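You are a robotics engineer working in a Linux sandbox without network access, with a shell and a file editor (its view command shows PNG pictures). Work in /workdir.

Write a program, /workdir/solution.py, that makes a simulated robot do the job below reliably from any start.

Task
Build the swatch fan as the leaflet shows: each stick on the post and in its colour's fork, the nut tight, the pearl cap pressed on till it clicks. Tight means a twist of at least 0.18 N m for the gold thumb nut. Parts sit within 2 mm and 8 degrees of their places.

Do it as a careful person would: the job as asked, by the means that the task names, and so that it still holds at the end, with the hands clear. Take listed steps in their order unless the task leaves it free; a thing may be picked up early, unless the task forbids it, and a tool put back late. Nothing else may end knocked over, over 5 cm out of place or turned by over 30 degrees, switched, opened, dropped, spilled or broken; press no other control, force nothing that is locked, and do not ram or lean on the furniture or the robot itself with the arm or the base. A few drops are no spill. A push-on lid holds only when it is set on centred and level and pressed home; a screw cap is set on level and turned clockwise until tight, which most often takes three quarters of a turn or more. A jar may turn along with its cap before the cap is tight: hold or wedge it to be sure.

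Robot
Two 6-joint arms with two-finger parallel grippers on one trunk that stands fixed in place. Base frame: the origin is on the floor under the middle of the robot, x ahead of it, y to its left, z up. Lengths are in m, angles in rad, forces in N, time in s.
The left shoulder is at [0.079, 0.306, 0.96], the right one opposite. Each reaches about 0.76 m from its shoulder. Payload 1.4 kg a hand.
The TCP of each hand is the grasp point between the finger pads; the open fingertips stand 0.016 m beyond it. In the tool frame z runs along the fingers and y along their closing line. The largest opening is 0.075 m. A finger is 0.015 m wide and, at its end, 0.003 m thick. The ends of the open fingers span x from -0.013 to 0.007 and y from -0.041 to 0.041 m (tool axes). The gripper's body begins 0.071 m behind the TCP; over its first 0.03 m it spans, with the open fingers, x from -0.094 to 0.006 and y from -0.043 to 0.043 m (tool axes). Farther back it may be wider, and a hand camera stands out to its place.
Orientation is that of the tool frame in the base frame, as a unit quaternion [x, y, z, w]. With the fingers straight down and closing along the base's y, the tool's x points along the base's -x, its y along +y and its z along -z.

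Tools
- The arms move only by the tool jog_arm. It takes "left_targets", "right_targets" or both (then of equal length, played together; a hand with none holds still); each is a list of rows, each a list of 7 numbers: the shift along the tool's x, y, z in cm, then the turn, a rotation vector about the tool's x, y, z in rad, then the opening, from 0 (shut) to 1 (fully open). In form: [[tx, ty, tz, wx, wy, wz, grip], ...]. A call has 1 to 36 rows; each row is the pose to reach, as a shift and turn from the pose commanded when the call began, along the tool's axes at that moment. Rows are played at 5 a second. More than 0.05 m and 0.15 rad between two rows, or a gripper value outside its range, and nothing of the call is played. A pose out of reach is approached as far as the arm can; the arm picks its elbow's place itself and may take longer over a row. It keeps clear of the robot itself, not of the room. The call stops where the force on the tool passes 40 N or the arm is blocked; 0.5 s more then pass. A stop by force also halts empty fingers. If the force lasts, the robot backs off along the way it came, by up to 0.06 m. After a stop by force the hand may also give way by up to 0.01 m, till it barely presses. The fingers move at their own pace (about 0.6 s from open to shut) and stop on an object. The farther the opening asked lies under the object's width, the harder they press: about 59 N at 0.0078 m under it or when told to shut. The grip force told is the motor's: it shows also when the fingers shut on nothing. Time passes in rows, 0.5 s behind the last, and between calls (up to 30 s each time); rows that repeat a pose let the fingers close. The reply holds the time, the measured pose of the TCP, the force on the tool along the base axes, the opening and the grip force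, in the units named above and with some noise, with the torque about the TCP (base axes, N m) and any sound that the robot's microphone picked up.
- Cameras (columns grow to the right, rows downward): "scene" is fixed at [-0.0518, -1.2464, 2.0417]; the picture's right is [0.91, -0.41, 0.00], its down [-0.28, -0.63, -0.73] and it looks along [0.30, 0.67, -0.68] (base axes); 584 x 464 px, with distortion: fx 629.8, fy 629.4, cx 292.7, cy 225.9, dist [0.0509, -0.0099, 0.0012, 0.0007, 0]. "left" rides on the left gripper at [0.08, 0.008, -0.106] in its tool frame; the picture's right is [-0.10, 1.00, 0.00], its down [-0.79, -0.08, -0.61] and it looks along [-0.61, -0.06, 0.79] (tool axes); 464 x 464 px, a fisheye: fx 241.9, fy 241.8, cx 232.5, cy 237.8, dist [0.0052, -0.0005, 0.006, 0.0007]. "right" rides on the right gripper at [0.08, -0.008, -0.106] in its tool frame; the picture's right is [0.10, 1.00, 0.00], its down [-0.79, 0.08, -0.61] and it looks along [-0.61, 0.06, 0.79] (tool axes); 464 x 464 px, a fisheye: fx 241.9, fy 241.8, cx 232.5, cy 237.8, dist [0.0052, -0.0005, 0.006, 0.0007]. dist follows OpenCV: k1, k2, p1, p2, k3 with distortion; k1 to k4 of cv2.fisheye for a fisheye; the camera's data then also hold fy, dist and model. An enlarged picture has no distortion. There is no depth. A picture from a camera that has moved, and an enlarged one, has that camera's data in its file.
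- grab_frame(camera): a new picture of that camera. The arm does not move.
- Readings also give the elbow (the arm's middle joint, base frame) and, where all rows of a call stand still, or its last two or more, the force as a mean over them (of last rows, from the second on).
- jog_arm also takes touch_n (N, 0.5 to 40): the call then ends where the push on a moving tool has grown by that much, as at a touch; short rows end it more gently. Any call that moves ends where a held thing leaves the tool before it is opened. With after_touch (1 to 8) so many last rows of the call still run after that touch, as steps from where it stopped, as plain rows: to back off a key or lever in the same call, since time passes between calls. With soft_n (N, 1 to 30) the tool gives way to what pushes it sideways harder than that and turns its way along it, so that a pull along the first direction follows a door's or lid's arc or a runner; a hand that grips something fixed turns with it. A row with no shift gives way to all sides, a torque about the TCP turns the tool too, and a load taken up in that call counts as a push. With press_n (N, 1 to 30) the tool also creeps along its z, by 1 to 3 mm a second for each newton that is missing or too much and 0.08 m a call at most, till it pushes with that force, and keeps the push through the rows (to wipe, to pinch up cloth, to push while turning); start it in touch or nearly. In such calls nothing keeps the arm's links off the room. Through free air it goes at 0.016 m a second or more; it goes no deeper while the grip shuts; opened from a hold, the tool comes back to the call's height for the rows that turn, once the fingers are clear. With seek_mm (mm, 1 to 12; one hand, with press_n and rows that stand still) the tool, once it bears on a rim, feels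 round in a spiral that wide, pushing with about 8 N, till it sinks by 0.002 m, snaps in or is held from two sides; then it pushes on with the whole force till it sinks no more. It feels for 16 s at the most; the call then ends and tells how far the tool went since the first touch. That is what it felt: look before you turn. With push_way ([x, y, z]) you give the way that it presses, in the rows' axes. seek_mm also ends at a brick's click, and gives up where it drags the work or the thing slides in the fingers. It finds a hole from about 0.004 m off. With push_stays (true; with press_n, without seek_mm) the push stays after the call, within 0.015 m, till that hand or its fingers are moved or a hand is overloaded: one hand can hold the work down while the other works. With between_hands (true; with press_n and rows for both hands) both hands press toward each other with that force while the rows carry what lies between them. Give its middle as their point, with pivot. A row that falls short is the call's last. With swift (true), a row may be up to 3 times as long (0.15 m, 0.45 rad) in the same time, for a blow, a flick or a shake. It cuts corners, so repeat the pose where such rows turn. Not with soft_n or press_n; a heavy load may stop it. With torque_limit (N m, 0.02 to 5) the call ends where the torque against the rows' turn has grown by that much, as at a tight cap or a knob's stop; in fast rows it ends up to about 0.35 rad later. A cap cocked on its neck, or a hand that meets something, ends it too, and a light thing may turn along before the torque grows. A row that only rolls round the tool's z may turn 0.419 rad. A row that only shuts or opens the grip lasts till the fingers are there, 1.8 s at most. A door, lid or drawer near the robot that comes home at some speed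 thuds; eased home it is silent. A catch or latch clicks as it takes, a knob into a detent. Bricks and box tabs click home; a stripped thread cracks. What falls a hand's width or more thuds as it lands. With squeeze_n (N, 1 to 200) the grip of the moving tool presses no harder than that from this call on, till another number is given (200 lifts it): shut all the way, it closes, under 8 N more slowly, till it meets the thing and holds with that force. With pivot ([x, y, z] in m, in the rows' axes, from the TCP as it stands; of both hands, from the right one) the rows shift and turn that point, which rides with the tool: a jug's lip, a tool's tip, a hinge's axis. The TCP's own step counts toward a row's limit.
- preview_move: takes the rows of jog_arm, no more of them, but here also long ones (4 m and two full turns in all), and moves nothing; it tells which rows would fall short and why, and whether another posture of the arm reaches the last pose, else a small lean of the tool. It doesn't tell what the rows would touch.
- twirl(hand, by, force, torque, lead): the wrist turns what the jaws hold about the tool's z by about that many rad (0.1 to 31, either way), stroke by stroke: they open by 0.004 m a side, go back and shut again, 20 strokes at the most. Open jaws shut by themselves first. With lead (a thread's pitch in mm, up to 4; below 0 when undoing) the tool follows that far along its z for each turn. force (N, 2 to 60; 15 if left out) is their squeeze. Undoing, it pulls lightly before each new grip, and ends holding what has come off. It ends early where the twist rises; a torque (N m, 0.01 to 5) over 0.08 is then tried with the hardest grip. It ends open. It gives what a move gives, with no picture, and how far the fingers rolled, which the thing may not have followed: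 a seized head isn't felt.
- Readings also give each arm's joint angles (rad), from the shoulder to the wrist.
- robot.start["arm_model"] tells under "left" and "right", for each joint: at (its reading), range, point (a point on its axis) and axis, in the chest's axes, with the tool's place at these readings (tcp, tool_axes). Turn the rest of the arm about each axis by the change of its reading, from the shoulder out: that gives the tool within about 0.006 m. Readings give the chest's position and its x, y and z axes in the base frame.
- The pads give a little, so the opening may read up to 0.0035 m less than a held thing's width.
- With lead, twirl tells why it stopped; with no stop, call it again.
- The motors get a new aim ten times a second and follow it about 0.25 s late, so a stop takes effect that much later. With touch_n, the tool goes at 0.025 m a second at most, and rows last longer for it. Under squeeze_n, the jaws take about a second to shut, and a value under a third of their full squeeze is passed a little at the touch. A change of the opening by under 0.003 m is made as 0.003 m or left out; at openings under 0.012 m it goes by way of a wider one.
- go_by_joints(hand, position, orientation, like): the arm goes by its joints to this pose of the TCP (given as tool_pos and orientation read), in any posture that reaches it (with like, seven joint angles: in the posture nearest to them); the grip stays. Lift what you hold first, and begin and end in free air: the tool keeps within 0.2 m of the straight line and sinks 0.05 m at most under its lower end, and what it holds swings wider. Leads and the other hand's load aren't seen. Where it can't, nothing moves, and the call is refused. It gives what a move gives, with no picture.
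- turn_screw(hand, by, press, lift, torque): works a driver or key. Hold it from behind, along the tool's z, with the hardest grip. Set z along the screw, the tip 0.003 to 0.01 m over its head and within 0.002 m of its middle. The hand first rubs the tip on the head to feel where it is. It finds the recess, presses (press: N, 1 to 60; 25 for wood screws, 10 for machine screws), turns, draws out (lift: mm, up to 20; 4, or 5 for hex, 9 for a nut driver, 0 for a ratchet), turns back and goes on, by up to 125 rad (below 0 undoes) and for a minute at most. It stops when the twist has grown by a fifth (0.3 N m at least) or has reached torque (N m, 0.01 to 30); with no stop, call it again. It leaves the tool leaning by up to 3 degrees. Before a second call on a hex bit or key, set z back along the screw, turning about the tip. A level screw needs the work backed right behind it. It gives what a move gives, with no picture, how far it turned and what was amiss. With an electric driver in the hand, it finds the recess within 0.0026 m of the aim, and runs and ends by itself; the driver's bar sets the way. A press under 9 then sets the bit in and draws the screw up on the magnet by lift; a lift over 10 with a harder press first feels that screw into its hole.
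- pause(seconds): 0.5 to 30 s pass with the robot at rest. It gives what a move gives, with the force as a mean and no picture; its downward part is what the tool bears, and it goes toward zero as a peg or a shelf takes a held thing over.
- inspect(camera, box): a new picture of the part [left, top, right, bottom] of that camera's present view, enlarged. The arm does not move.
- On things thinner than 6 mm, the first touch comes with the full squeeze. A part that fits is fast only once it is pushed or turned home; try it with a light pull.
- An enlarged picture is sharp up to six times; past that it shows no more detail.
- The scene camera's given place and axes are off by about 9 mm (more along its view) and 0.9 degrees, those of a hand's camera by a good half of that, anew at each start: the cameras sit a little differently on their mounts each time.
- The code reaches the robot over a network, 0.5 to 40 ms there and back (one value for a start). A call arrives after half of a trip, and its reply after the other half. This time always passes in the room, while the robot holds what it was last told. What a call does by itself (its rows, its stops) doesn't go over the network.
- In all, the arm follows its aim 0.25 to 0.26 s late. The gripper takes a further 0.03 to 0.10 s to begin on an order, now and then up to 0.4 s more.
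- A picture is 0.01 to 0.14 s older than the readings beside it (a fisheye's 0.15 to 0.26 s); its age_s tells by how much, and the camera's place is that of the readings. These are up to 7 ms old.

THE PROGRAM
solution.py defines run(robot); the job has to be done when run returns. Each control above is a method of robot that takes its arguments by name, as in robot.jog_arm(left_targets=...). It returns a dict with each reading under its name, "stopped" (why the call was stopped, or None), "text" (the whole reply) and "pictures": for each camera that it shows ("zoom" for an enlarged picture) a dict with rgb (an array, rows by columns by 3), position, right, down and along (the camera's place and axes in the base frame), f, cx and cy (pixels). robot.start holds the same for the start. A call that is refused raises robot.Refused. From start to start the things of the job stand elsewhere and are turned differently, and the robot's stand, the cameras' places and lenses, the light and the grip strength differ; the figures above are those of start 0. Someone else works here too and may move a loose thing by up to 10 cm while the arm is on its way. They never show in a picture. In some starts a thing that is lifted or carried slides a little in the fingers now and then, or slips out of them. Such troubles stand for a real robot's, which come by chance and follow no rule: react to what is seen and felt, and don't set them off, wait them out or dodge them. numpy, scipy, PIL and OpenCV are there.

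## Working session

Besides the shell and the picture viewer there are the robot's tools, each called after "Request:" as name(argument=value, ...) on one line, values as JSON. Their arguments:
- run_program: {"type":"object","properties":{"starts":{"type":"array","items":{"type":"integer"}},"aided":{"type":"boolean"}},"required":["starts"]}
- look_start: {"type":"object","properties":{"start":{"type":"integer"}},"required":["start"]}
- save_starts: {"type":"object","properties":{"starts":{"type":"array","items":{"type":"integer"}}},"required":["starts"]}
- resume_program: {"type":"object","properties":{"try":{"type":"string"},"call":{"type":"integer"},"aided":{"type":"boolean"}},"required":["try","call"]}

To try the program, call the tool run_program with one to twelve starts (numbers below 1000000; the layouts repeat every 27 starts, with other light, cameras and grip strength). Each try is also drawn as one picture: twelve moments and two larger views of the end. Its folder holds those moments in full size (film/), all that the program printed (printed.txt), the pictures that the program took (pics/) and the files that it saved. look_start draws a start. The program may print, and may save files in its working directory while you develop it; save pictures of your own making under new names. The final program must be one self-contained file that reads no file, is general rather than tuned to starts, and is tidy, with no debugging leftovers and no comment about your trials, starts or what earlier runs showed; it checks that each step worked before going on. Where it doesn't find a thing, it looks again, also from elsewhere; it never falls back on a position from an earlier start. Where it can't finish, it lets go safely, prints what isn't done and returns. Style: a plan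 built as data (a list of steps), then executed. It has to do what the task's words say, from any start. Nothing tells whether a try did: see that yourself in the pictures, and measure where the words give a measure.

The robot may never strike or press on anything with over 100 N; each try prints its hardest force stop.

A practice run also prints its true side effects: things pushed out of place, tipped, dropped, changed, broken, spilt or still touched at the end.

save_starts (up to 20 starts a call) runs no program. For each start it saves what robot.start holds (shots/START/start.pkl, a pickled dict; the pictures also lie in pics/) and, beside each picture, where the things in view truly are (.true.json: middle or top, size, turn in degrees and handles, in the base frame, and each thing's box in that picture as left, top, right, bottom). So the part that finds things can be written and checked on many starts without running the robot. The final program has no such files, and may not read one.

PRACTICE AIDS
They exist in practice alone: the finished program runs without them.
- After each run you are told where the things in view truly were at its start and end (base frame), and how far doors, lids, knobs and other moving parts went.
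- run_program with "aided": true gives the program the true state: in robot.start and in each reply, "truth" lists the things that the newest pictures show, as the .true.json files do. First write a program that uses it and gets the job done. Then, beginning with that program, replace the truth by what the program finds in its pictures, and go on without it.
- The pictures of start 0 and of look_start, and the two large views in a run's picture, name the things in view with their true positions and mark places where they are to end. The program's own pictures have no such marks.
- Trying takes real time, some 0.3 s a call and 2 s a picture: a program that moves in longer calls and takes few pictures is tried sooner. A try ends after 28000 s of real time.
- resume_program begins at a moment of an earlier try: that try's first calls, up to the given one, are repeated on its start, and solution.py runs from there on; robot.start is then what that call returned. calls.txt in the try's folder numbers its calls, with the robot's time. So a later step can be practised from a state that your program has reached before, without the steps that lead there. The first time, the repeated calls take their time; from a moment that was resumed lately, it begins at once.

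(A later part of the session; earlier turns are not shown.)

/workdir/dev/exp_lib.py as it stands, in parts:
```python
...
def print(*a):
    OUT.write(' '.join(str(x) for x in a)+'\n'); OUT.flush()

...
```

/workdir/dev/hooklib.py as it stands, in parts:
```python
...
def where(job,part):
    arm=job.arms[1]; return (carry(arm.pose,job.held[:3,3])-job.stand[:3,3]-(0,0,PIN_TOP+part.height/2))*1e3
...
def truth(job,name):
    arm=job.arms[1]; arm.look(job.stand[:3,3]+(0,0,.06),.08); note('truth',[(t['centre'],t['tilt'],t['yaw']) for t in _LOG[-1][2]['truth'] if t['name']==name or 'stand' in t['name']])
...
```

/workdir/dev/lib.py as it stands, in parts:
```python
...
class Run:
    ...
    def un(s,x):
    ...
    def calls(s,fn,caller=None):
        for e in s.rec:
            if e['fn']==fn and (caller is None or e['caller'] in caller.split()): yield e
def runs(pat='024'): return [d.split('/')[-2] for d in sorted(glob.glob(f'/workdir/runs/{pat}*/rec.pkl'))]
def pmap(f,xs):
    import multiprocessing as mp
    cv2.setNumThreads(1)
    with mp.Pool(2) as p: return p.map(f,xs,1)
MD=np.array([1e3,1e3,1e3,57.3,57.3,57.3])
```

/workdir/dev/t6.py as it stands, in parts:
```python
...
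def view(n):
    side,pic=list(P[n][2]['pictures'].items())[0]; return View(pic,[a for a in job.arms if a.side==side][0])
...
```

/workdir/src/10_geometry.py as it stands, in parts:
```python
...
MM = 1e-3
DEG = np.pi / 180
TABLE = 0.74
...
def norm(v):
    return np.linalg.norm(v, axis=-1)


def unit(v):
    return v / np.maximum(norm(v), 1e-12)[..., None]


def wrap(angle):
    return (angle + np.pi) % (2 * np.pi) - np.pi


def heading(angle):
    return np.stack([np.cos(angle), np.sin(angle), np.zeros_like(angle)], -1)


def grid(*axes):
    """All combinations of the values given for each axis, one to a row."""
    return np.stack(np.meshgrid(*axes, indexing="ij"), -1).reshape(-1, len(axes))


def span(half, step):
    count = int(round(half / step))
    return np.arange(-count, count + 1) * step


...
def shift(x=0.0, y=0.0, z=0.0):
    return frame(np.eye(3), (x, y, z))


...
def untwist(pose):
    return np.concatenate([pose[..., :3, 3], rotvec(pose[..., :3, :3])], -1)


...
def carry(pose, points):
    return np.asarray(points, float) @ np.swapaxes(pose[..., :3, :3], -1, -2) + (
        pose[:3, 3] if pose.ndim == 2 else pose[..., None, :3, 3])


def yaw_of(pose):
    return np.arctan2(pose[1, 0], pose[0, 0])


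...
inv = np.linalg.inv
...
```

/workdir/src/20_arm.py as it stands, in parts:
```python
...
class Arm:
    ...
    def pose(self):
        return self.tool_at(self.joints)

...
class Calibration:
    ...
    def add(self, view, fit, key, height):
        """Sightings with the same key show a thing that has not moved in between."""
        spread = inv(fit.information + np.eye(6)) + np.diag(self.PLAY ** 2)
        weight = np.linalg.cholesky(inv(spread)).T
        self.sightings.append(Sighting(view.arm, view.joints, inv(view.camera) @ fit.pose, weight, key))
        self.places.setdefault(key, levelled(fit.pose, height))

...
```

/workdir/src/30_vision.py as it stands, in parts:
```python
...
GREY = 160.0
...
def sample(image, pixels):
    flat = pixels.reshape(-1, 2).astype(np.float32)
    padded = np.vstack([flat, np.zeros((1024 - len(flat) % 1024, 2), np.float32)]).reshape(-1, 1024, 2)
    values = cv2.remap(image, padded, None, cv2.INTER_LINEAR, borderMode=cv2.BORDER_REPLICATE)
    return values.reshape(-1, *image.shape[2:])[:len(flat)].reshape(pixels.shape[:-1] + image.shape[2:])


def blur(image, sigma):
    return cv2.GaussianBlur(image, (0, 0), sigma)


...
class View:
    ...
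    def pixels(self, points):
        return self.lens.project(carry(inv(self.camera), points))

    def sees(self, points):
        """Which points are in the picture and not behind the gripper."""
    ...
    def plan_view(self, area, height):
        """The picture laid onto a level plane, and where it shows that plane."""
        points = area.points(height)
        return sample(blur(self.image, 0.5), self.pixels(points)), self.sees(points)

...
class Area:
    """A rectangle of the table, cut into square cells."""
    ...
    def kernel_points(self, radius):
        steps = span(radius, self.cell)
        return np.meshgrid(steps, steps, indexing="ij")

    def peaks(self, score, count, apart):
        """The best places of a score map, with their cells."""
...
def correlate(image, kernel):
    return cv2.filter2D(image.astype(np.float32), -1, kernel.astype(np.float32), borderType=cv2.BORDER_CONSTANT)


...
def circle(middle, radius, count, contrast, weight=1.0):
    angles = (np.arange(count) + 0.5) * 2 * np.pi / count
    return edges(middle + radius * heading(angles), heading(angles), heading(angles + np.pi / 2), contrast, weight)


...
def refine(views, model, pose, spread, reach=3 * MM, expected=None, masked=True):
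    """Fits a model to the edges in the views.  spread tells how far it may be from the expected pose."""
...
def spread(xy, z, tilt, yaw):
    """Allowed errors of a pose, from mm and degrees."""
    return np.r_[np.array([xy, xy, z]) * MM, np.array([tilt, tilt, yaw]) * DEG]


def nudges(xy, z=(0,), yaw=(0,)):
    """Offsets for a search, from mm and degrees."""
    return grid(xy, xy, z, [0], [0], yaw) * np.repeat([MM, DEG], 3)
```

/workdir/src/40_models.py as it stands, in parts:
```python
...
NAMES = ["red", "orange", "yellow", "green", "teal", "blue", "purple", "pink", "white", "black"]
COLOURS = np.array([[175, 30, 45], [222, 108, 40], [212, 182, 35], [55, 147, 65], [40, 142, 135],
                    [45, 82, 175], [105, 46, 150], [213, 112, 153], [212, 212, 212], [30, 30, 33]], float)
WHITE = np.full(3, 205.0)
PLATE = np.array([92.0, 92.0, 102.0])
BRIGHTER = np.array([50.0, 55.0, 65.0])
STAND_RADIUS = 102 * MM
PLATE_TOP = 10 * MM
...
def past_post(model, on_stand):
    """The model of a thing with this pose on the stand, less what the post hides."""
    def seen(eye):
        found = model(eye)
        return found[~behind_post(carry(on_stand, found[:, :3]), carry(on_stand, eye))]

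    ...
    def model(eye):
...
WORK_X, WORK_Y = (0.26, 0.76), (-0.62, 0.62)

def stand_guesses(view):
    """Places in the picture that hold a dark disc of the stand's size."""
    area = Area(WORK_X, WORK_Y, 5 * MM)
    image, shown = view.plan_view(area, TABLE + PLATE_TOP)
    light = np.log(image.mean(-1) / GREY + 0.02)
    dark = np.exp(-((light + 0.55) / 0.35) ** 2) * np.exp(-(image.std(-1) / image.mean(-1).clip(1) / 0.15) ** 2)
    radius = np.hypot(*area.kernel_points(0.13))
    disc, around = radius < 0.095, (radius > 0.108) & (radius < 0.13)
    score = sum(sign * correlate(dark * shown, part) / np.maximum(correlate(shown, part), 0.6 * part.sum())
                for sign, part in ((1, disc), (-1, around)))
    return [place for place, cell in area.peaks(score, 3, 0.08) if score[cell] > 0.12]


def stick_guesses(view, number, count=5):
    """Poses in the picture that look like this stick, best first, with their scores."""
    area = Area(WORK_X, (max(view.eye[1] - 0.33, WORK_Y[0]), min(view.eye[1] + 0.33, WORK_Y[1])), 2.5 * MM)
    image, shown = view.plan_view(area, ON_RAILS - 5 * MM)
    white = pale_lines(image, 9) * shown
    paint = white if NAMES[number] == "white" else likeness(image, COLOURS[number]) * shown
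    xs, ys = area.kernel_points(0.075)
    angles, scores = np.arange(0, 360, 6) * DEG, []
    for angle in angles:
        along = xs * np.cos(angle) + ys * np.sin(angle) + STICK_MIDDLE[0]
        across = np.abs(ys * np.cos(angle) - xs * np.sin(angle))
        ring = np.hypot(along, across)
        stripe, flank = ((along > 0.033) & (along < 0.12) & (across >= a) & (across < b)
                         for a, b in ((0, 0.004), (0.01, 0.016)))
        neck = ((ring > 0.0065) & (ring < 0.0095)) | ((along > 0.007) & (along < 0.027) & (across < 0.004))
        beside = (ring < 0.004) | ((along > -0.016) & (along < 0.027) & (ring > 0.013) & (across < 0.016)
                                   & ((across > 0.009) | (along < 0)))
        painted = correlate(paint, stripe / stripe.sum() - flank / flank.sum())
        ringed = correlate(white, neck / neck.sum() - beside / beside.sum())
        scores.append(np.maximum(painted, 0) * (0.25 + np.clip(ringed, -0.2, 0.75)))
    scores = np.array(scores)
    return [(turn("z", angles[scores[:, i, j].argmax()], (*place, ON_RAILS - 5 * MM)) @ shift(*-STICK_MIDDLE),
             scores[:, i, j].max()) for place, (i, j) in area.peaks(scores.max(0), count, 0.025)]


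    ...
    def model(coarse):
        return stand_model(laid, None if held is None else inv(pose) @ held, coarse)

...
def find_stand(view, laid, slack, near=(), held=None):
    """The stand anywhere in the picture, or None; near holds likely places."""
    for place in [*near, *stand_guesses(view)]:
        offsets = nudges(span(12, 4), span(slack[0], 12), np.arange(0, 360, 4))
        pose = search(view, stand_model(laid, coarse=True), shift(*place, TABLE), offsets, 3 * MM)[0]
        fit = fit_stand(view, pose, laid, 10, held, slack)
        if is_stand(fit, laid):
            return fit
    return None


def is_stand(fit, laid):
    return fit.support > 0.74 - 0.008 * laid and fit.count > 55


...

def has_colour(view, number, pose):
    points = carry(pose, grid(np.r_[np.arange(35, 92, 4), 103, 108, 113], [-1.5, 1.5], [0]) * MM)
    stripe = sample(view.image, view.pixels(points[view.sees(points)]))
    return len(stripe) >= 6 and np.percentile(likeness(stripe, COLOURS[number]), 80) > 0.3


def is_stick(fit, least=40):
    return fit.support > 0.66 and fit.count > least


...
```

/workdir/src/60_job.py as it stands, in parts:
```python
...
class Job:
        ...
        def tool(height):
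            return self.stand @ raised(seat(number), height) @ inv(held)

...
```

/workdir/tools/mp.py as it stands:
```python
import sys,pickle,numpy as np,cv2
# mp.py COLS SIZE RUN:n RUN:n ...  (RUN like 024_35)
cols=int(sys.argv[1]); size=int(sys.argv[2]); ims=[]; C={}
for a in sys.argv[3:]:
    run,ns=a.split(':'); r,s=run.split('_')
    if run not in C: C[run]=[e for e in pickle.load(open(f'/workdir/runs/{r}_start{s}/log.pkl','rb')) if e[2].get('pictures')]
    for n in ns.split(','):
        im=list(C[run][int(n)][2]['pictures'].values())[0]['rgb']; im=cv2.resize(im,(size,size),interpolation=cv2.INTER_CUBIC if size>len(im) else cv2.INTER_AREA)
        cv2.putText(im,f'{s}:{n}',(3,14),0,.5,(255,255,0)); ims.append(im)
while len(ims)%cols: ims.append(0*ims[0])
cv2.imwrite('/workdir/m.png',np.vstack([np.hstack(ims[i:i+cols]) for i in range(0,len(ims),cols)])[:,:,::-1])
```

```bash
cd /workdir/dev; export OMP_NUM_THREADS=1 OPENBLAS_NUM_THREADS=1; cat > c4.py <<'E'
from lib import *
D=pickle.load(open('c1.pkl','rb'))
def hue(colour,white):
    light=np.log(colour+12)-np.log(white+12); tint=light-light.mean(-1,keepdims=True)
    return np.concatenate([tint/np.hypot(norm(tint),0.25)[...,None],0.7*light.mean(-1,keepdims=True)],-1)
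P=hue(COLOURS,WHITE); M=[]
for d in D:
    if not np.isfinite(d[4]).all() or not np.isfinite(d[5]).all(): print('nan',d[:4],d[4],d[5]); continue
    dist=norm(P-hue(d[4],d[5])); k=NAMES.index(d[3]); o=np.delete(dist,k)
    M.append((o.min()-dist[k],dist[k],d[0],d[2],d[3],d[6],NAMES[np.argsort(dist)[1]],d[4],d[5]))
M.sort(key=lambda m:m[0])
for m in M[:12]: print(m)
print(len(M),np.percentile([m[1] for m in M],[50,90,99,100]))
E
python3 c4.py
```

```text
nan ('47', 'right', 'far', 'green') [nan nan nan] [212.922 210.634 207.628]
(np.float64(-1.4622056936710564), np.float64(1.5305568951546287), '28', 'far', 'blue', '28:4', 'red', array([223.566, 129.486, 169.305], dtype=float32), array([219.937, 217.119, 214.019], dtype=float32))
(np.float64(-1.3841335377716342), np.float64(1.4049260978810005), '28', 'far', 'orange', '28:4', 'teal', array([ 60.848, 143.499,  68.858], dtype=float32), array([211.94 , 209.315, 206.385], dtype=float32))
(np.float64(-1.0038840556907604), np.float64(1.1014812078528766), '39', 'far', 'green', '39:5', 'pink', array([157.085, 157.682, 155.46 ], dtype=float32), array([156.46 , 153.982, 149.175], dtype=float32))
(np.float64(-0.9816092923608313), np.float64(1.1194884783906922), '28', 'far', 'green', '28:4', 'pink', array([218.675, 221.297, 221.239], dtype=float32), array([206.518, 203.261, 198.66 ], dtype=float32))
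(np.float64(-0.9575405663015144), np.float64(0.9924406588258775), '28', 'far', 'pink', '28:4', 'yellow', array([214.226, 105.656,  40.397], dtype=float32), array([214.887, 213.512, 208.389], dtype=float32))
(np.float64(-0.7071936702098593), np.float64(0.9867513558155685), '28', 'close', 'pink', '28:33', 'yellow', array([141.018,  68.234,  35.447], dtype=float32), array([218.976, 216.773, 212.232], dtype=float32))
(np.float64(0.011960952888203868), np.float64(0.5531020146792849), '30', 'close', 'green', '30:83', 'white', array([67.678, 81.525, 66.373], dtype=float32), array([115.507, 112.527, 108.424], dtype=float32))
(np.float64(0.10895519397096837), np.float64(0.2863353088409949), '48', 'close', 'orange', '48:37', 'yellow', array([202.872,  95.368,  10.998], dtype=float32), array([209.341, 209.956, 205.837], dtype=float32))
(np.float64(0.11425759386322126), np.float64(0.2989799392002086), '32', 'close', 'pink', '32:105', 'red', array([113.151,  70.928,  84.141], dtype=float32), array([184.383, 182.121, 176.977], dtype=float32))
(np.float64(0.12524933569951907), np.float64(0.3771963245724827), '48', 'close', 'orange', '48:38', 'yellow', array([163.365,  74.02 ,   8.797], dtype=float32), array([205.977, 206.083, 201.996], dtype=float32))
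(np.float64(0.13484610996689772), np.float64(0.27724872726226113), '37', 'close', 'yellow', '37:57', 'orange', array([122.169, 103.022,  17.781], dtype=float32), array([187.611, 184.903, 179.926], dtype=float32))
(np.float64(0.13633139656392684), np.float64(0.27564070264058066), '37', 'close', 'yellow', '37:58', 'orange', array([114.887,  96.625,  15.139], dtype=float32), array([173.625, 171.408, 167.113], dtype=float32))
365 [0.126 0.313 1.032 1.531]
```

```bash
cd /workdir; grep -n -B3 -A6 "/83\]" runs/024_start30/out.txt | cut -c1-220; python3 tools/mp.py 3 464 024_30:81,82,83 024_40:14,15 024_30:14
```

```text
109-[210/81] laid 2 0.69 0.97 [ 0.61  0.01 -0.47  0.61 -0.58 -0.1 ] t 360.5
110-[210/81] DONE lay the yellow stick
111-[214/82] hover 3 right 36 0.85 [ 8.07  3.17 -3.   -0.2  -0.3  -2.1 ] z 0.759
112:[216/83]   at grip 0.75 [-3.12 -2.3  -2.02] z 0.7596
113-[218/84]   at grip 0.8 [ 1.69 -1.93 -0.35] z 0.7596
114-[223/85]     see 0.84 65 0.93 159 hand [ 0.   -1.79 -0.27 -0.63  0.04 -0.32] stand [ 0.18 -0.3  -0.44  0.03 -0.08  0.14]
115-[225/86]     see 0.8 60 0.93 164 hand [ 0.13  0.03 -0.27 -0.64  0.07 -0.01] stand [-0.36 -0.49  0.3   0.04  0.    0.01]
116-[225/86]   stage 52 ring [ 1.14 -1.49 -0.46] fork [ 1.14 -1.54 -0.52] F [-0.1, 0.4, -0.4]
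117-[227/87]     see 0.81 63 0.93 161 hand [ 0.1  -0.   -0.39 -0.42  0.09  0.04] stand [-0.09 -0.13  0.14 -0.03 -0.03  0.03]
118-[227/87]   stage 52 ring [ 0.12 -0.53  0.17] fork [ 0.12 -0.44  0.15] F [-0.7, -0.6, 0.0]
```

View /workdir/m.png

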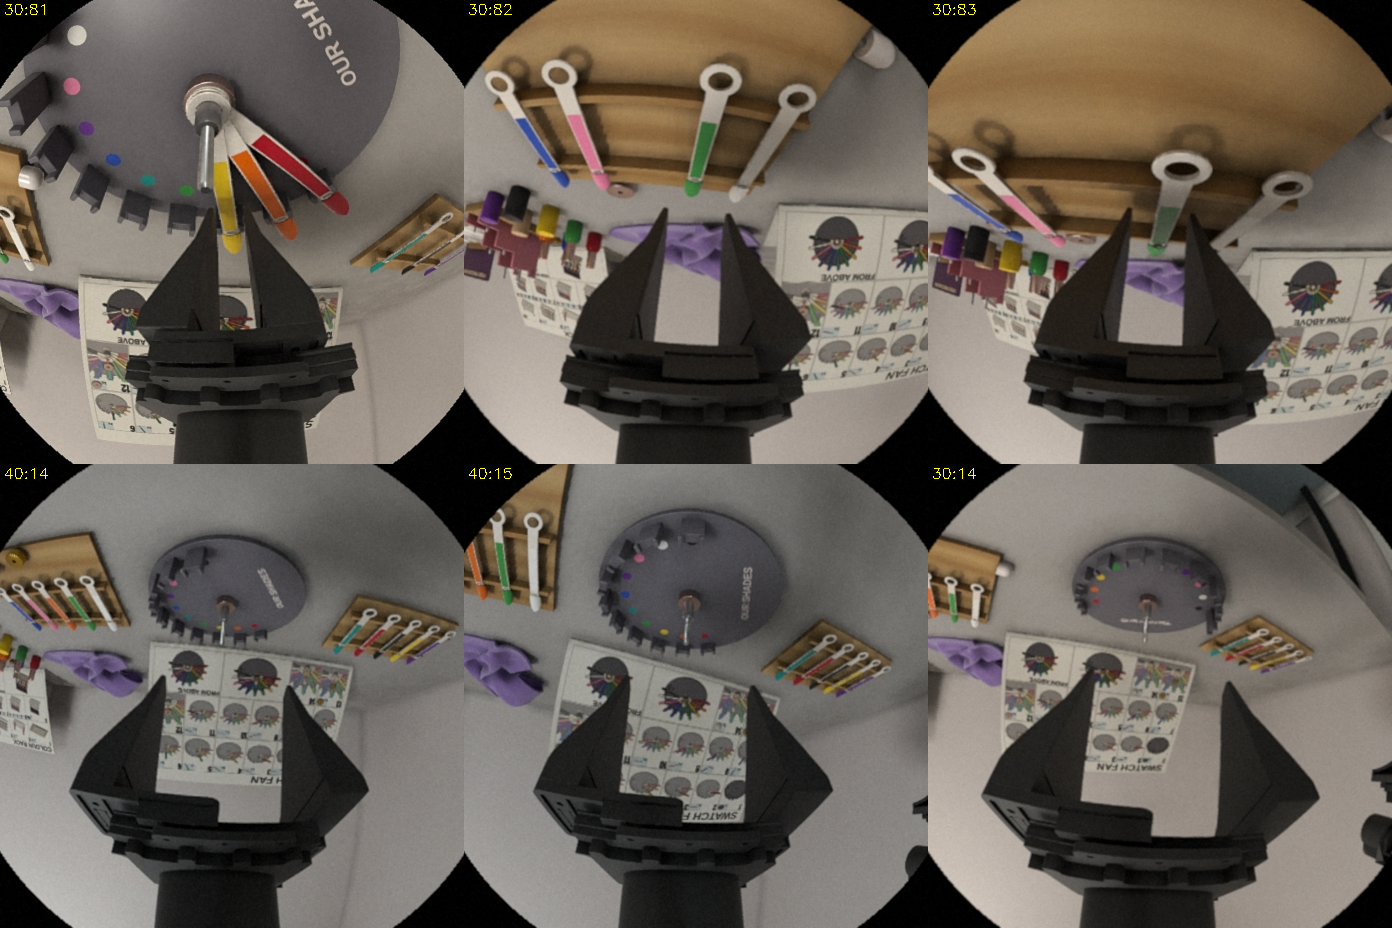

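```bash
cd /workdir/dev; export OMP_NUM_THREADS=1 OPENBLAS_NUM_THREADS=1; cat > c5.py <<'E'
from lib import *
def guesses2(view,a=2,b=1,ri=0.088,ro=0.118,k=0.2,mix=0.5):
    area = Area(WORK_X, WORK_Y, 5 * MM)
    image, shown = view.plan_view(area, TABLE + PLATE_TOP)
    light = blur(np.log(image + 12),0.8)
    pale = np.where(shown, a*light[...,0]-b*light[...,2], np.nan)
    ways = heading(np.arange(24)*15*DEG)[:, :2] / area.cell
    inside, outside = (np.array([ndimage.shift(pale, -r*way, order=0, cval=np.nan) for way in ways]) for r in (ri,ro))
    steps=np.clip((outside-inside)/k,-0.5,1)
    rim=np.nansum(steps,0)/np.maximum(np.isfinite(steps).sum(0),14)
    lg = np.log(image.mean(-1) / GREY + 0.02)
    dark = np.exp(-((lg + 0.55) / 0.45) ** 2) * np.exp(-(image.std(-1) / image.mean(-1).clip(1) / 0.15) ** 2)
    disc=np.hypot(*area.kernel_points(0.095))<0.095
    grey=correlate(dark*shown,disc)/np.maximum(correlate(shown,disc),0.6*disc.sum())
    score=rim*(1-mix+mix*grey)
    return [(place,score[cell]) for place, cell in area.peaks(score, 3, 0.08)]
V=dict(old=lambda v:[(p,1) for p in stand_guesses(v)],a=guesses2,b=partial(guesses2,mix=1),c=partial(guesses2,a=1,b=0,mix=1),d=partial(guesses2,a=3,b=2,mix=1),e=partial(guesses2,mix=1,ri=0.092,ro=0.113),f=partial(guesses2,mix=1,k=0.35))
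def work(name):
    R=Run(name); out=[]; seen=set()
    for k,e in enumerate(list(R.calls('find_stand'))+list(R.calls('fit_stand'))):
        v=R.un(e['args'][0])
        if v.tag in seen or (e['fn']=='fit_stand' and e['caller']!='calibrate' and k%6): continue
        seen.add(v.tag); f=R.un(e['res']); t=v.truth.get('swatch fan stand')
        if f is not None and f.support>.62: ref=f.pose[:2,3]; tol=0.017
        elif t: ref=np.array(t['centre'][:2]); tol=0.04
        else: continue
        row={}
        for key,g in V.items():
            G=g(v); d=[norm(p-ref) for p,s in G]; r=next((i for i,x in enumerate(d) if x<tol),9)
            row[key]=(r,d[r] if r<9 else min(d,default=1),G[r][1] if r<9 else 0,max([s for i,(p,s) in enumerate(G) if i!=r],default=0))
        out.append((v.tag,e['caller'],e['laid'],row))
    return out
if __name__=='__main__':
    D=sum(pmap(work,runs()),[]); pickle.dump(D,open('c5.pkl','wb'))
    for key in V:
        for lab,sel in(('far',lambda d:d[1] in('calibrate','seek_stand')),('near',lambda d:d[1] not in('calibrate','seek_stand'))):
            A=np.array([d[3][key] for d in D if sel(d)]); ok=A[:,0]<9
            print(key,lab,len(A),'rank',np.bincount(A[:,0].astype(int),minlength=10)[[0,1,2,9]],'dist',np.percentile(A[ok,1]*1e3,[50,95]).round(1),'score',np.percentile(A[ok,2],[0,5,50]).round(2),'other',np.percentile(A[:,3],[50,95]).round(2))
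    for d in D:
        if d[3]['b'][0]>0: print(d[:3],np.round(d[3]['b'],3),np.round(d[3]['old'],3))
E
time python3 c5.py
```

```text
old far 296 rank [ 85  15   5 191] dist [ 9.5 32.4] score [1. 1. 1.] other [1. 1.]
old near 186 rank [  6   3   0 177] dist [ 9.9 15.7] score [1. 1. 1.] other [1. 1.]
a far 296 rank [262  18   1  15] dist [ 7.7 16.6] score [0.45 0.54 0.8 ] other [0.51 0.67]
a near 186 rank [130   6   1  49] dist [10.3 16.3] score [0.49 0.54 0.71] other [0.55 0.75]
b far 296 rank [247  16  10  23] dist [ 8.1 17.7] score [0.23 0.34 0.65] other [0.39 0.54]
b near 186 rank [112  19   6  49] dist [10.4 16.3] score [0.23 0.31 0.47] other [0.41 0.55]
c far 296 rank [248  28   6  14] dist [ 7.7 16.5] score [0.22 0.32 0.63] other [0.38 0.51]
c near 186 rank [133  13   5  35] dist [10.1 16.8] score [0.17 0.3  0.46] other [0.37 0.51]
d far 296 rank [247  18  12  19] dist [ 8.5 17.6] score [0.23 0.32 0.65] other [0.39 0.56]
d near 186 rank [113  21   5  47] dist [10.8 16. ] score [0.23 0.32 0.48] other [0.41 0.55]
e far 296 rank [259  13   9  15] dist [ 6.8 16.6] score [0.21 0.32 0.63] other [0.35 0.46]
e near 186 rank [121  24   3  38] dist [ 8.9 15.4] score [0.16 0.3  0.46] other [0.37 0.51]
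f far 296 rank [259  13  11  13] dist [ 6.7 16.2] score [0.2  0.3  0.61] other [0.31 0.45]
f near 186 rank [124  24   4  34] dist [ 9.9 16.3] score [0.21 0.28 0.44] other [0.34 0.48]
('28:13', 'calibrate', 0) [9.    0.041 0.    0.493] [0.   0.03 1.   1.  ]
('28:14', 'calibrate', 0) [9.    0.019 0.    0.477] [0.   0.01 1.   1.  ]
('28:132', 'seek_stand', 10) [1.    0.016 0.334 0.541] [9.   0.11 0.   1.  ]
('28:35', 'see_both', 1) [9.    0.018 0.    0.668] [9.    0.018 0.    1.   ]
('28:57', 'see_both', 3) [9.    0.022 0.    0.48 ] [9.    0.041 0.    1.   ]
('28:103', 'see_both', 7) [9.    0.022 0.    0.389] [9.    0.044 0.    1.   ]
('28:127', 'see_both', 9) [9.    0.024 0.    0.16 ] [9.    0.294 0.    1.   ]
('28:157', 'see_stand', 10) [2.    0.008 0.31  0.341] [9.    0.102 0.    1.   ]
('28:177', 'see_stand', 10) [9.   0.04 0.   0.38] [9.   0.09 0.   1.  ]
('28:202', 'see_stand', 10) [1.    0.009 0.291 0.331] [9.    0.092 0.    1.   ]
('30:17', 'calibrate', 0) [9.    0.027 0.    0.677] [9.   0.04 0.   1.  ]
('30:106', 'seek_stand', 5) [1.    0.011 0.343 0.462] [9.    0.185 0.    1.   ]
('30:142', 'seek_stand', 8) [1.    0.013 0.366 0.513] [9.    0.168 0.    1.   ]
('30:148', 'seek_stand', 8) [9.    0.146 0.    0.415] [9.    0.246 0.    1.   ]
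('30:156', 'seek_stand', 8) [1.    0.014 0.365 0.503] [9.    0.172 0.    1.   ]
('30:49', 'see_both', 0) [9.    0.024 0.    0.639] [0.   0.01 1.   1.  ]
('30:62', 'see_both', 1) [9.    0.019 0.    0.63 ] [9.    0.036 0.    1.   ]
('30:68', 'see_both', 1) [9.    0.026 0.    0.61 ] [0.    0.012 1.    1.   ]
('30:92', 'see_both', 3) [9.    0.042 0.    0.378] [9.    0.032 0.    1.   ]
('30:100', 'see_both', 4) [9.    0.037 0.    0.378] [9.    0.033 0.    1.   ]
('30:115', 'see_both', 5) [9.    0.076 0.    0.445] [9.    0.036 0.    1.   ]
('30:125', 'see_both', 6) [1.    0.015 0.432 0.433] [9.    0.069 0.    1.   ]
('32:6', 'calibrate', 0) [1.    0.009 0.397 0.53 ] [9.    0.289 0.    1.   ]
('32:20', 'seek_stand', 0) [1.    0.014 0.346 0.467] [9.    0.174 0.    1.   ]
('32:78', 'seek_stand', 5) [9.    0.043 0.    0.327] [9.    0.081 0.    1.   ]
('32:154', 'seek_stand', 10) [9.    0.172 0.    0.283] [9.    0.168 0.    1.   ]
('32:169', 'seek_stand', 10) [2.    0.007 0.298 0.46 ] [9.    0.137 0.    1.   ]
('32:171', 'seek_stand', 10) [2.    0.013 0.308 0.471] [9.    0.144 0.    1.   ]
('32:173', 'seek_stand', 10) [2.    0.006 0.315 0.451] [9.    0.143 0.    1.   ]
('32:175', 'seek_stand', 10) [2.    0.008 0.298 0.435] [9.    0.144 0.    1.   ]
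('32:26', 'see_both', 0) [9.    0.019 0.    0.482] [9.    0.023 0.    1.   ]
('32:32', 'check_stick', 0) [9.    0.02  0.    0.535] [9.    0.017 0.    1.   ]
('32:50', 'see_both', 2) [9.    0.027 0.    0.505] [9.    0.033 0.    1.   ]
('32:56', 'check_stick', 2) [9.    0.027 0.    0.529] [9.   0.03 0.   1.  ]
('32:64', 'see_both', 3) [9.    0.029 0.    0.457] [9.    0.032 0.    1.   ]
('32:73', 'see_both', 4) [9.    0.05  0.    0.346] [9.    0.034 0.    1.   ]
('32:83', 'see_both', 5) [9.    0.02  0.    0.477] [9.    0.039 0.    1.   ]
('32:89', 'see_both', 5) [9.    0.052 0.    0.472] [9.    0.039 0.    1.   ]
('32:97', 'see_both', 6) [9.    0.051 0.    0.374] [9.   0.07 0.   1.  ]
('32:103', 'check_stick', 6) [9.    0.028 0.    0.338] [9.    0.068 0.    1.   ]
('32:168', 'move_stand', 10) [9.    0.137 0.    0.362] [9.    0.369 0.    1.   ]
('32:187', 'see_stand', 10) [2.    0.01  0.349 0.357] [9.   0.08 0.   1.  ]
('32:210', 'see_stand', 10) [9.    0.063 0.    0.538] [9.    0.088 0.    1.   ]
('32:228', 'see_stand', 10) [9.    0.079 0.    0.461] [9.    0.169 0.    1.   ]
('37:86', 'seek_stand', 4) [9.    0.025 0.    0.607] [9.    0.422 0.    1.   ]
('37:109', 'seek_stand', 4) [9.    0.025 0.    0.591] [9.    0.422 0.    1.   ]
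('37:18', 'calibrate', 0) [9.    0.021 0.    0.418] [9.    0.195 0.    1.   ]
('37:75', 'see_both', 3) [9.    0.055 0.    0.404] [9.   0.03 0.   1.  ]
('38:12', 'calibrate', 0) [9.    0.021 0.    0.785] [9.    0.021 0.    1.   ]
('38:122', 'seek_stand', 8) [9.    0.322 0.    0.441] [9.    0.027 0.    1.   ]
('38:145', 'seek_stand', 10) [1.    0.011 0.443 0.604] [9.    0.103 0.    1.   ]
('38:220', 'seek_stand', 10) [9.    0.109 0.    0.553] [9.    0.089 0.    1.   ]
('38:25', 'see_both', 0) [9.    0.017 0.    0.656] [0.    0.014 1.    1.   ]
('38:53', 'see_both', 2) [1.    0.003 0.463 0.469] [9.    0.117 0.    1.   ]
('38:86', 'see_both', 5) [1.    0.014 0.481 0.499] [9.    0.056 0.    1.   ]
('38:94', 'see_both', 6) [1.    0.006 0.339 0.41 ] [9.    0.162 0.    1.   ]
('38:100', 'see_both', 6) [1.    0.013 0.341 0.395] [9.    0.168 0.    1.   ]
('38:185', 'see_stand', 10) [9.    0.043 0.    0.481] [9.    0.106 0.    1.   ]
('38:196', 'see_stand', 10) [2.    0.011 0.37  0.488] [9.    0.079 0.    1.   ]
('38:232', 'see_stand', 10) [1.    0.005 0.417 0.427] [9.    0.105 0.    1.   ]
('39:3', 'seek_stand', 0) [9.    0.018 0.    0.637] [0.    0.011 1.    1.   ]
('39:13', 'calibrate', 0) [1.    0.035 0.404 0.413] [9.    0.096 0.    1.   ]
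('39:93', 'seek_stand', 5) [1.    0.01  0.397 0.401] [9.    0.172 0.    1.   ]
('39:183', 'seek_stand', 10) [2.    0.004 0.417 0.546] [9.    0.116 0.    1.   ]
('39:201', 'see_stand', 10) [1.    0.017 0.427 0.449] [9.    0.157 0.    1.   ]
('39:203', 'seek_stand', 10) [9.    0.096 0.    0.28 ] [9.    0.322 0.    1.   ]
('39:226', 'seek_stand', 10) [2.    0.004 0.294 0.323] [9.    0.363 0.    1.   ]
('39:238', 'seek_stand', 10) [9.   0.08 0.   0.5 ] [9.    0.137 0.    1.   ]
('39:45', 'check_stick', 1) [9.    0.026 0.    0.563] [9.    0.042 0.    1.   ]
('39:109', 'see_both', 6) [1.    0.008 0.306 0.307] [9.    0.098 0.    1.   ]
('39:169', 'see_both', 8) [1.    0.011 0.472 0.528] [9.    0.069 0.    1.   ]
('40:110', 'seek_stand', 5) [1.    0.01  0.385 0.404] [9.    0.185 0.    1.   ]
('40:173', 'seek_stand', 8) [9.    0.367 0.    0.397] [9.    0.025 0.    1.   ]
('40:119', 'check_stick', 5) [1.    0.008 0.471 0.486] [9.    0.057 0.    1.   ]
('40:127', 'see_both', 6) [9.    0.139 0.    0.465] [9.    0.059 0.    1.   ]
('40:135', 'see_both', 7) [1.    0.012 0.452 0.474] [9.    0.067 0.    1.   ]
('40:143', 'see_both', 8) [9.    0.017 0.    0.483] [9.    0.086 0.    1.   ]
('40:149', 'see_both', 8) [9.    0.018 0.    0.508] [9.    0.067 0.    1.   ]
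('40:155', 'see_both', 8) [9.    0.019 0.    0.522] [9.    0.066 0.    1.   ]
('40:161', 'see_both', 8) [9.    0.019 0.    0.497] [9.    0.069 0.    1.   ]
('41:2', 'seek_stand', 0) [9.    0.018 0.    0.657] [0.    0.012 1.    1.   ]
('41:12', 'calibrate', 0) [1.    0.002 0.511 0.575] [9.    0.029 0.    1.   ]
('41:121', 'seek_stand', 10) [1.    0.012 0.394 0.568] [9.    0.099 0.    1.   ]
('41:189', 'seek_stand', 10) [2.    0.016 0.311 0.46 ] [9.    0.126 0.    1.   ]
('41:199', 'seek_stand', 10) [9.    0.112 0.    0.295] [9.    0.067 0.    1.   ]
('41:209', 'seek_stand', 10) [2.    0.017 0.319 0.466] [9.    0.039 0.    1.   ]
('41:139', 'see_stand', 10) [1.    0.007 0.344 0.504] [9.    0.083 0.    1.   ]
('41:157', 'see_stand', 10) [2.    0.007 0.33  0.518] [9.    0.079 0.    1.   ]
('41:210', 'see_stand', 10) [1.    0.005 0.35  0.481] [9.    0.077 0.    1.   ]
('43:115', 'seek_stand', 8) [9.    0.021 0.    0.441] [9.    0.061 0.    1.   ]
('43:121', 'seek_stand', 8) [2.    0.006 0.229 0.249] [9.    0.348 0.    1.   ]
('43:127', 'seek_stand', 8) [9.    0.021 0.    0.426] [9.    0.096 0.    1.   ]
('43:35', 'see_both', 1) [9.    0.021 0.    0.662] [9.    0.043 0.    1.   ]
('43:51', 'see_both', 2) [9.    0.024 0.    0.513] [9.    0.027 0.    1.   ]
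('43:83', 'see_both', 5) [9.    0.022 0.    0.461] [9.    0.055 0.    1.   ]
('43:98', 'see_both', 6) [1.    0.01  0.269 0.323] [9.    0.152 0.    1.   ]
('43:106', 'see_both', 7) [9.    0.026 0.    0.447] [9.    0.051 0.    1.   ]
('47:118', 'seek_stand', 8) [1.    0.007 0.36  0.415] [9.    0.104 0.    1.   ]
('47:145', 'seek_stand', 10) [2.    0.004 0.337 0.461] [9.    0.096 0.    1.   ]
('47:173', 'seek_stand', 10) [1.    0.013 0.338 0.423] [9.    0.103 0.    1.   ]
('47:17', 'calibrate', 0) [9.    0.017 0.    0.563] [9.    0.199 0.    1.   ]
('47:33', 'see_both', 0) [9.    0.026 0.    0.636] [0.    0.016 1.    1.   ]
('47:39', 'see_both', 0) [9.    0.029 0.    0.559] [9.    0.019 0.    1.   ]
('47:62', 'check_stick', 2) [9.    0.025 0.    0.549] [9.    0.027 0.    1.   ]
('47:70', 'see_both', 3) [9.    0.021 0.    0.503] [9.    0.036 0.    1.   ]
('47:78', 'see_both', 4) [9.    0.029 0.    0.286] [9.    0.035 0.    1.   ]
('47:87', 'see_both', 5) [9.    0.022 0.    0.437] [9.   0.05 0.   1.  ]
('47:95', 'see_both', 6) [9.    0.064 0.    0.268] [9.    0.143 0.    1.   ]
('47:101', 'see_both', 6) [9.    0.028 0.    0.305] [9.    0.031 0.    1.   ]
('47:127', 'see_both', 8) [9.    0.018 0.    0.44 ] [9.    0.047 0.    1.   ]
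('47:161', 'see_stand', 10) [9.    0.125 0.    0.324] [9.    0.081 0.    1.   ]
('47:187', 'see_stand', 10) [9.    0.039 0.    0.353] [9.    0.108 0.    1.   ]
('47:198', 'see_stand', 10) [9.    0.133 0.    0.408] [9.    0.104 0.    1.   ]
('47:222', 'see_stand', 10) [2.    0.011 0.318 0.373] [9.  0.1 0.  1. ]
('48:3', 'seek_stand', 0) [9.   0.02 0.   0.75] [9.   0.03 0.   1.  ]
('48:81', 'seek_stand', 5) [1.    0.013 0.512 0.53 ] [9.    0.133 0.    1.   ]
('48:133', 'seek_stand', 10) [1.    0.008 0.45  0.475] [9.    0.095 0.    1.   ]
('48:8', 'calibrate', 0) [9.    0.029 0.    0.442] [0.    0.008 1.    1.   ]
('48:89', 'check_stick', 5) [1.    0.004 0.423 0.452] [9.    0.059 0.    1.   ]
('48:97', 'see_both', 6) [1.    0.008 0.375 0.404] [9.    0.039 0.    1.   ]
('48:106', 'see_both', 7) [2.    0.009 0.35  0.489] [9.   0.19 0.   1.  ]
('48:112', 'see_both', 7) [1.    0.014 0.331 0.375] [9.   0.05 0.   1.  ]
('48:149', 'see_stand', 10) [1.    0.012 0.45  0.455] [9.    0.098 0.    1.   ]
real	0m56.785s
user	1m38.048s
sys	0m11.142s
```

```bash
cd /workdir; export OMP_NUM_THREADS=1 OPENBLAS_NUM_THREADS=1; python3 - <<'E'
from tools.ed import sub
sub('40_models.py',[(('def stand_guesses','def stick_guesses'),'''def stand_guesses(view):
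    """Places in the picture that hold a grey disc of the stand's size, darker and bluer than what is around it."""
    area = Area(WORK_X, WORK_Y, 5 * MM)
    image, shown = view.plan_view(area, TABLE + PLATE_TOP)
    light = blur(np.log(image + 12), 0.8)
    pale = np.where(shown, 2 * light[..., 0] - light[..., 2], np.nan)
    ways = heading(np.arange(0, 360, 15) * DEG)[:, :2] / area.cell
    inside, outside = (np.array([ndimage.shift(pale, -radius * way, order=0, cval=np.nan) for way in ways])
                       for radius in (STAND_RADIUS - 10 * MM, STAND_RADIUS + 11 * MM))
    steps = np.clip((outside - inside) / 0.3, -0.5, 1)
    rim = np.nansum(steps, 0) / np.maximum(np.isfinite(steps).sum(0), 14)
    grey = np.exp(-((light.mean(-1) - np.log(PLATE[0] + 12)) / 0.4) ** 2 - (light.std(-1) / 0.14) ** 2)
    disc = np.hypot(*area.kernel_points(0.095)) < 0.095
    score = rim * (1 + correlate(grey * shown, disc) / np.maximum(correlate(shown, disc), 0.6 * disc.sum())) / 2
    return [place for place, cell in area.peaks(score, 3, 0.05) if score[cell] > 0.25]


'''),
('''        offsets = nudges(span(12, 4), span(slack[0], 12), np.arange(0, 360, 4))
''','''        offsets = nudges(span(20, 4), span(slack[0], 12), np.arange(0, 360, 4))
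'''),
('fit.support > 0.74 - 0.008 * laid','fit.support > 0.68 - 0.016 * laid'),
(('def has_colour','def is_stick'),'''def hue(colour, white):
    """A colour as it compares with a white in the same light."""
    light = np.log(colour + 12) - np.log(white + 12)
    mean = light.mean(-1, keepdims=True)
    return np.concatenate([(light - mean) / np.hypot(norm(light - mean), 0.25)[..., None], 0.7 * mean], -1)


def has_colour(view, number, pose):
    """Whether a stick's stripe is more like this stick's than like any other's."""
    colours = []
    for xs in (np.arange(34, 70, 2), np.arange(13, 27, 2)):
        points = carry(pose, grid(xs, [-1, 0, 1], [0]) * MM)
        points = points[view.sees(points)]
        if len(points) < 6:
            return False
        colours.append(np.median(sample(view.image, view.pixels(points)), 0))
    return norm(hue(COLOURS, WHITE) - hue(*colours)).argmin() == number


''')])
E
cd dev; cat > c5.py <<'E'
from lib import *
def work(name):
    R=Run(name); out=[]; seen=set()
    for k,e in enumerate(list(R.calls('find_stand'))+list(R.calls('fit_stand','calibrate'))):
        v=R.un(e['args'][0])
        if v.tag in seen or e['caller'] not in('calibrate','seek_stand') or (e['laid']==0 and k%2): continue
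        seen.add(v.tag); f=R.un(e['res']); t=v.truth.get('swatch fan stand')
        if not t: continue
        t0=time.time(); g=find_stand(v,e['laid'],(15,3) if e['laid']==0 else (4,1))
        out.append((v.tag,e['laid'],f is not None,g is not None,g and norm(g.pose[:2,3]-t['centre'][:2])*1e3,g and wrap(yaw_of(g.pose)-t['yaw']*DEG)/DEG,g and g.support,time.time()-t0,v.sees(np.array(t['centre'])+circle((0,0,0),.08,20,0)[:,:3]).mean()))
    return out
if __name__=='__main__':
    D=sum(pmap(work,runs()),[]); pickle.dump(D,open('c5.pkl','wb'))
    for lo,hi in((0,0),(1,9),(10,10)):
        A=[d for d in D if lo<=d[1]<=hi]; F=np.array([d[4:8] for d in A if d[3]])
        print(lo,hi,len(A),'old',sum(d[2] for d in A),'new',len(F),np.percentile(F,[0,50,100],axis=0).round(2).tolist())
    print([(d[0],d[1],d[2],round(float(d[-1]),2)) for d in D if not d[3]])
E
time python3 c5.py
```

```text
0 0 119 old 103 new 118 [[1.33, -4.06, 0.89, 1.37], [9.92, -0.63, 0.94, 1.64], [35.53, 6.54, 0.98, 2.67]]
1 9 35 old 35 new 34 [[1.47, -2.97, 0.71, 0.47], [9.22, -0.55, 0.86, 0.61], [15.49, 2.65, 0.94, 1.55]]
10 10 22 old 21 new 19 [[1.55, -3.16, 0.66, 0.6], [6.89, -0.26, 0.77, 0.64], [16.01, 2.6, 0.91, 1.96]]
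[('28:13', 0, False, 1.0), ('32:175', 10, True, 0.95), ('39:226', 10, True, 1.0), ('40:173', 8, True, 1.0), ('41:199', 10, True, 1.0)]
real	2m15.883s
user	3m42.416s
sys	0m31.796s
```

```bash
cd /workdir/dev; export OMP_NUM_THREADS=1 OPENBLAS_NUM_THREADS=1; cat q2.py; cat > c6.py <<'E'
from lib import *
def free(model):
    def m(eye):
        f=model(eye).copy(); f[(f[:,9:12]==BRIGHTER).all(1)|(f[:,9:12]==-BRIGHTER).all(1),9:12]=0; return f
    return m
def carries(R):
    out=[]; last=None
    for e in R.rec:
        if e['fn']=='fit_stick' and e['caller']=='pick_stick': last=e; cur=None
        if e['fn']=='fit_stick' and e['caller']=='see_both' and e['args'][3]!=16:
            if cur is None: cur=dict(pick=last,see=[]); out.append(cur)
            cur['see'].append(e)
    return out
def work(name):
    R=Run(name); out=[]
    for c in carries(R):
        v=R.un(c['pick']['args'][0]); n=c['pick']['args'][1]; h0=inv(v.tool)@R.un(c['pick']['res']).pose
        # centre in the fingers
        h=h0.copy(); ax=unit(h0[:3,0]*[1,0,1]); h[:3,:3]=np.array([ax,[0,1,0],np.cross(ax,[0,1,0])]).T; 
        if h[2,2]*h0[2,2]<0: h[:3,1:3]*=-1
        h[:3,3]=carry(h0,(.061,0,0))*[1,0,1]-.061*ax
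        for k,e in enumerate(c['see']):
            v=R.un(e['args'][0]); p=v.tool@h; m=past_post(partial(stick_edges,n),inv(e['stand'])@p); row=[]
            for mod in(m,free(m)):
                f=refine([v],mod,p,spread(2,1.0,1.0,2),1.8*MM); row.append(np.r_[f.support,f.count,untwist(inv(p)@f.pose)*MD])
            out.append((v.tag,v.arm.side,n,k,len(c['see']),R.un(e['res']).support,*row))
    return out
if __name__=='__main__':
    D=sum(pmap(work,runs()),[]); pickle.dump(D,open('c6.pkl','wb'))
    for lab,sel in(('col',lambda d:d[2]!=8),('white',lambda d:d[2]==8)):
        for j in(6,7):
            A=np.array([d[j] for d in D if sel(d)]); print(lab,j,len(A),'sup',np.percentile(A[:,0],[0,1,5,25,50]).round(2)); print(np.percentile(A[:,2:],[1,10,50,90,99],axis=0).round(1).tolist())
E
time python3 c6.py
```

```text
import re,pickle,sys,glob,numpy as np
np.set_printoptions(precision=1,suppress=True,linewidth=200)
NAMES = ["red", "orange", "yellow", "green", "teal", "blue", "purple", "pink", "white", "black"]
allr=[]
for d in sorted(glob.glob(f'/workdir/runs/{sys.argv[1]}_*')):
    L=pickle.load(open(d+'/log.pkl','rb')); rows={}
    for l in open(d+'/out.txt'):
        m=re.match(r'\[(\d+)/\d+\] hover (\d) (\w+) (\d+)',l)
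        if m: n=int(m[2]); side=m[3]; pitch=int(m[4])
        m=re.match(r'\[(\d+)/\d+\]   stage (\S+) ring \[(.*?)\] fork \[(.*?)\]',l)
        if m and float(m[2])<30:
            T={t['name']:t for t in L[int(m[1])][2]['truth']}
            if NAMES[n]+' swatch stick' not in T: continue
            s=T[NAMES[n]+' swatch stick']; st=T['swatch fan stand']
            ring=np.array(m[3].split(),float); fork=np.array(m[4].split(),float); H=max(float(m[2]),0)
            a=np.radians(st['yaw']+189-22*n); u=np.array([np.cos(a),np.sin(a)]); v=np.array([-u[1],u[0]])
            dxy=(np.array(s['centre'])-st['centre'])[:2]*1e3
            mid=ring+(fork-ring)*57/91
            rows.setdefault((n,side,pitch),[]).append([dxy@u-57-mid[0],dxy@v-mid[1],s['centre'][2]*1e3-764-2*n-H-mid[2]])
    print(d[-7:],' '.join(f'{k[0]}{k[1][0]}{k[2]}:{np.mean(v,0)}' for k,v in rows.items()))
    allr+=[(k[0],k[2],*np.mean(v,0)) for k,v in rows.items()]
A=np.array(allr)
for n in range(10): print(n,A[A[:,0]==n,2:].mean(0),A[A[:,0]==n,2:].std(0))
for p in np.unique(A[:,1]): print('pitch',p,(A[:,1]==p).sum(),A[A[:,1]==p,2:].mean(0),A[A[:,1]==p,2:].std(0))
col 6 703 sup [0.28 0.46 0.72 0.83 0.87]
[[-1.7, -2.2, -0.8, -0.3, -0.5, -0.8], [-0.6, -0.4, -0.4, -0.1, -0.2, -0.6], [-0.0, -0.1, -0.0, 0.0, 0.0, -0.1], [0.3, 0.4, 0.3, 0.1, 0.3, 0.3], [2.0, 0.9, 0.5, 0.2, 1.4, 1.4]]
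col 7 703 sup [0.38 0.49 0.74 0.84 0.88]
[[-1.6, -2.2, -0.9, -0.3, -0.5, -0.8], [-0.5, -0.4, -0.4, -0.2, -0.2, -0.6], [-0.0, -0.1, -0.0, -0.0, 0.0, -0.1], [0.3, 0.4, 0.3, 0.1, 0.3, 0.3], [1.9, 0.8, 0.5, 0.2, 1.8, 1.4]]
white 6 119 sup [0.46 0.5  0.55 0.67 0.77]
[[-1.3, -0.4, -0.9, -0.2, -0.3, -0.8], [-0.8, -0.1, -0.6, -0.2, -0.3, -0.5], [-0.3, 0.1, -0.2, -0.1, -0.2, -0.3], [0.1, 0.5, 0.1, -0.0, -0.0, -0.1], [0.7, 0.6, 0.5, 0.0, 0.2, 0.1]]
white 7 119 sup [0.63 0.66 0.68 0.75 0.82]
[[-1.4, -0.4, -1.1, -0.3, -0.3, -0.7], [-0.8, -0.1, -0.6, -0.2, -0.3, -0.4], [-0.3, 0.1, -0.3, -0.1, -0.2, -0.2], [0.1, 0.5, 0.1, -0.0, -0.0, -0.0], [0.7, 0.6, 0.5, 0.0, 0.4, 0.3]]
real	0m16.689s
user	0m28.797s
sys	0m1.186s
```

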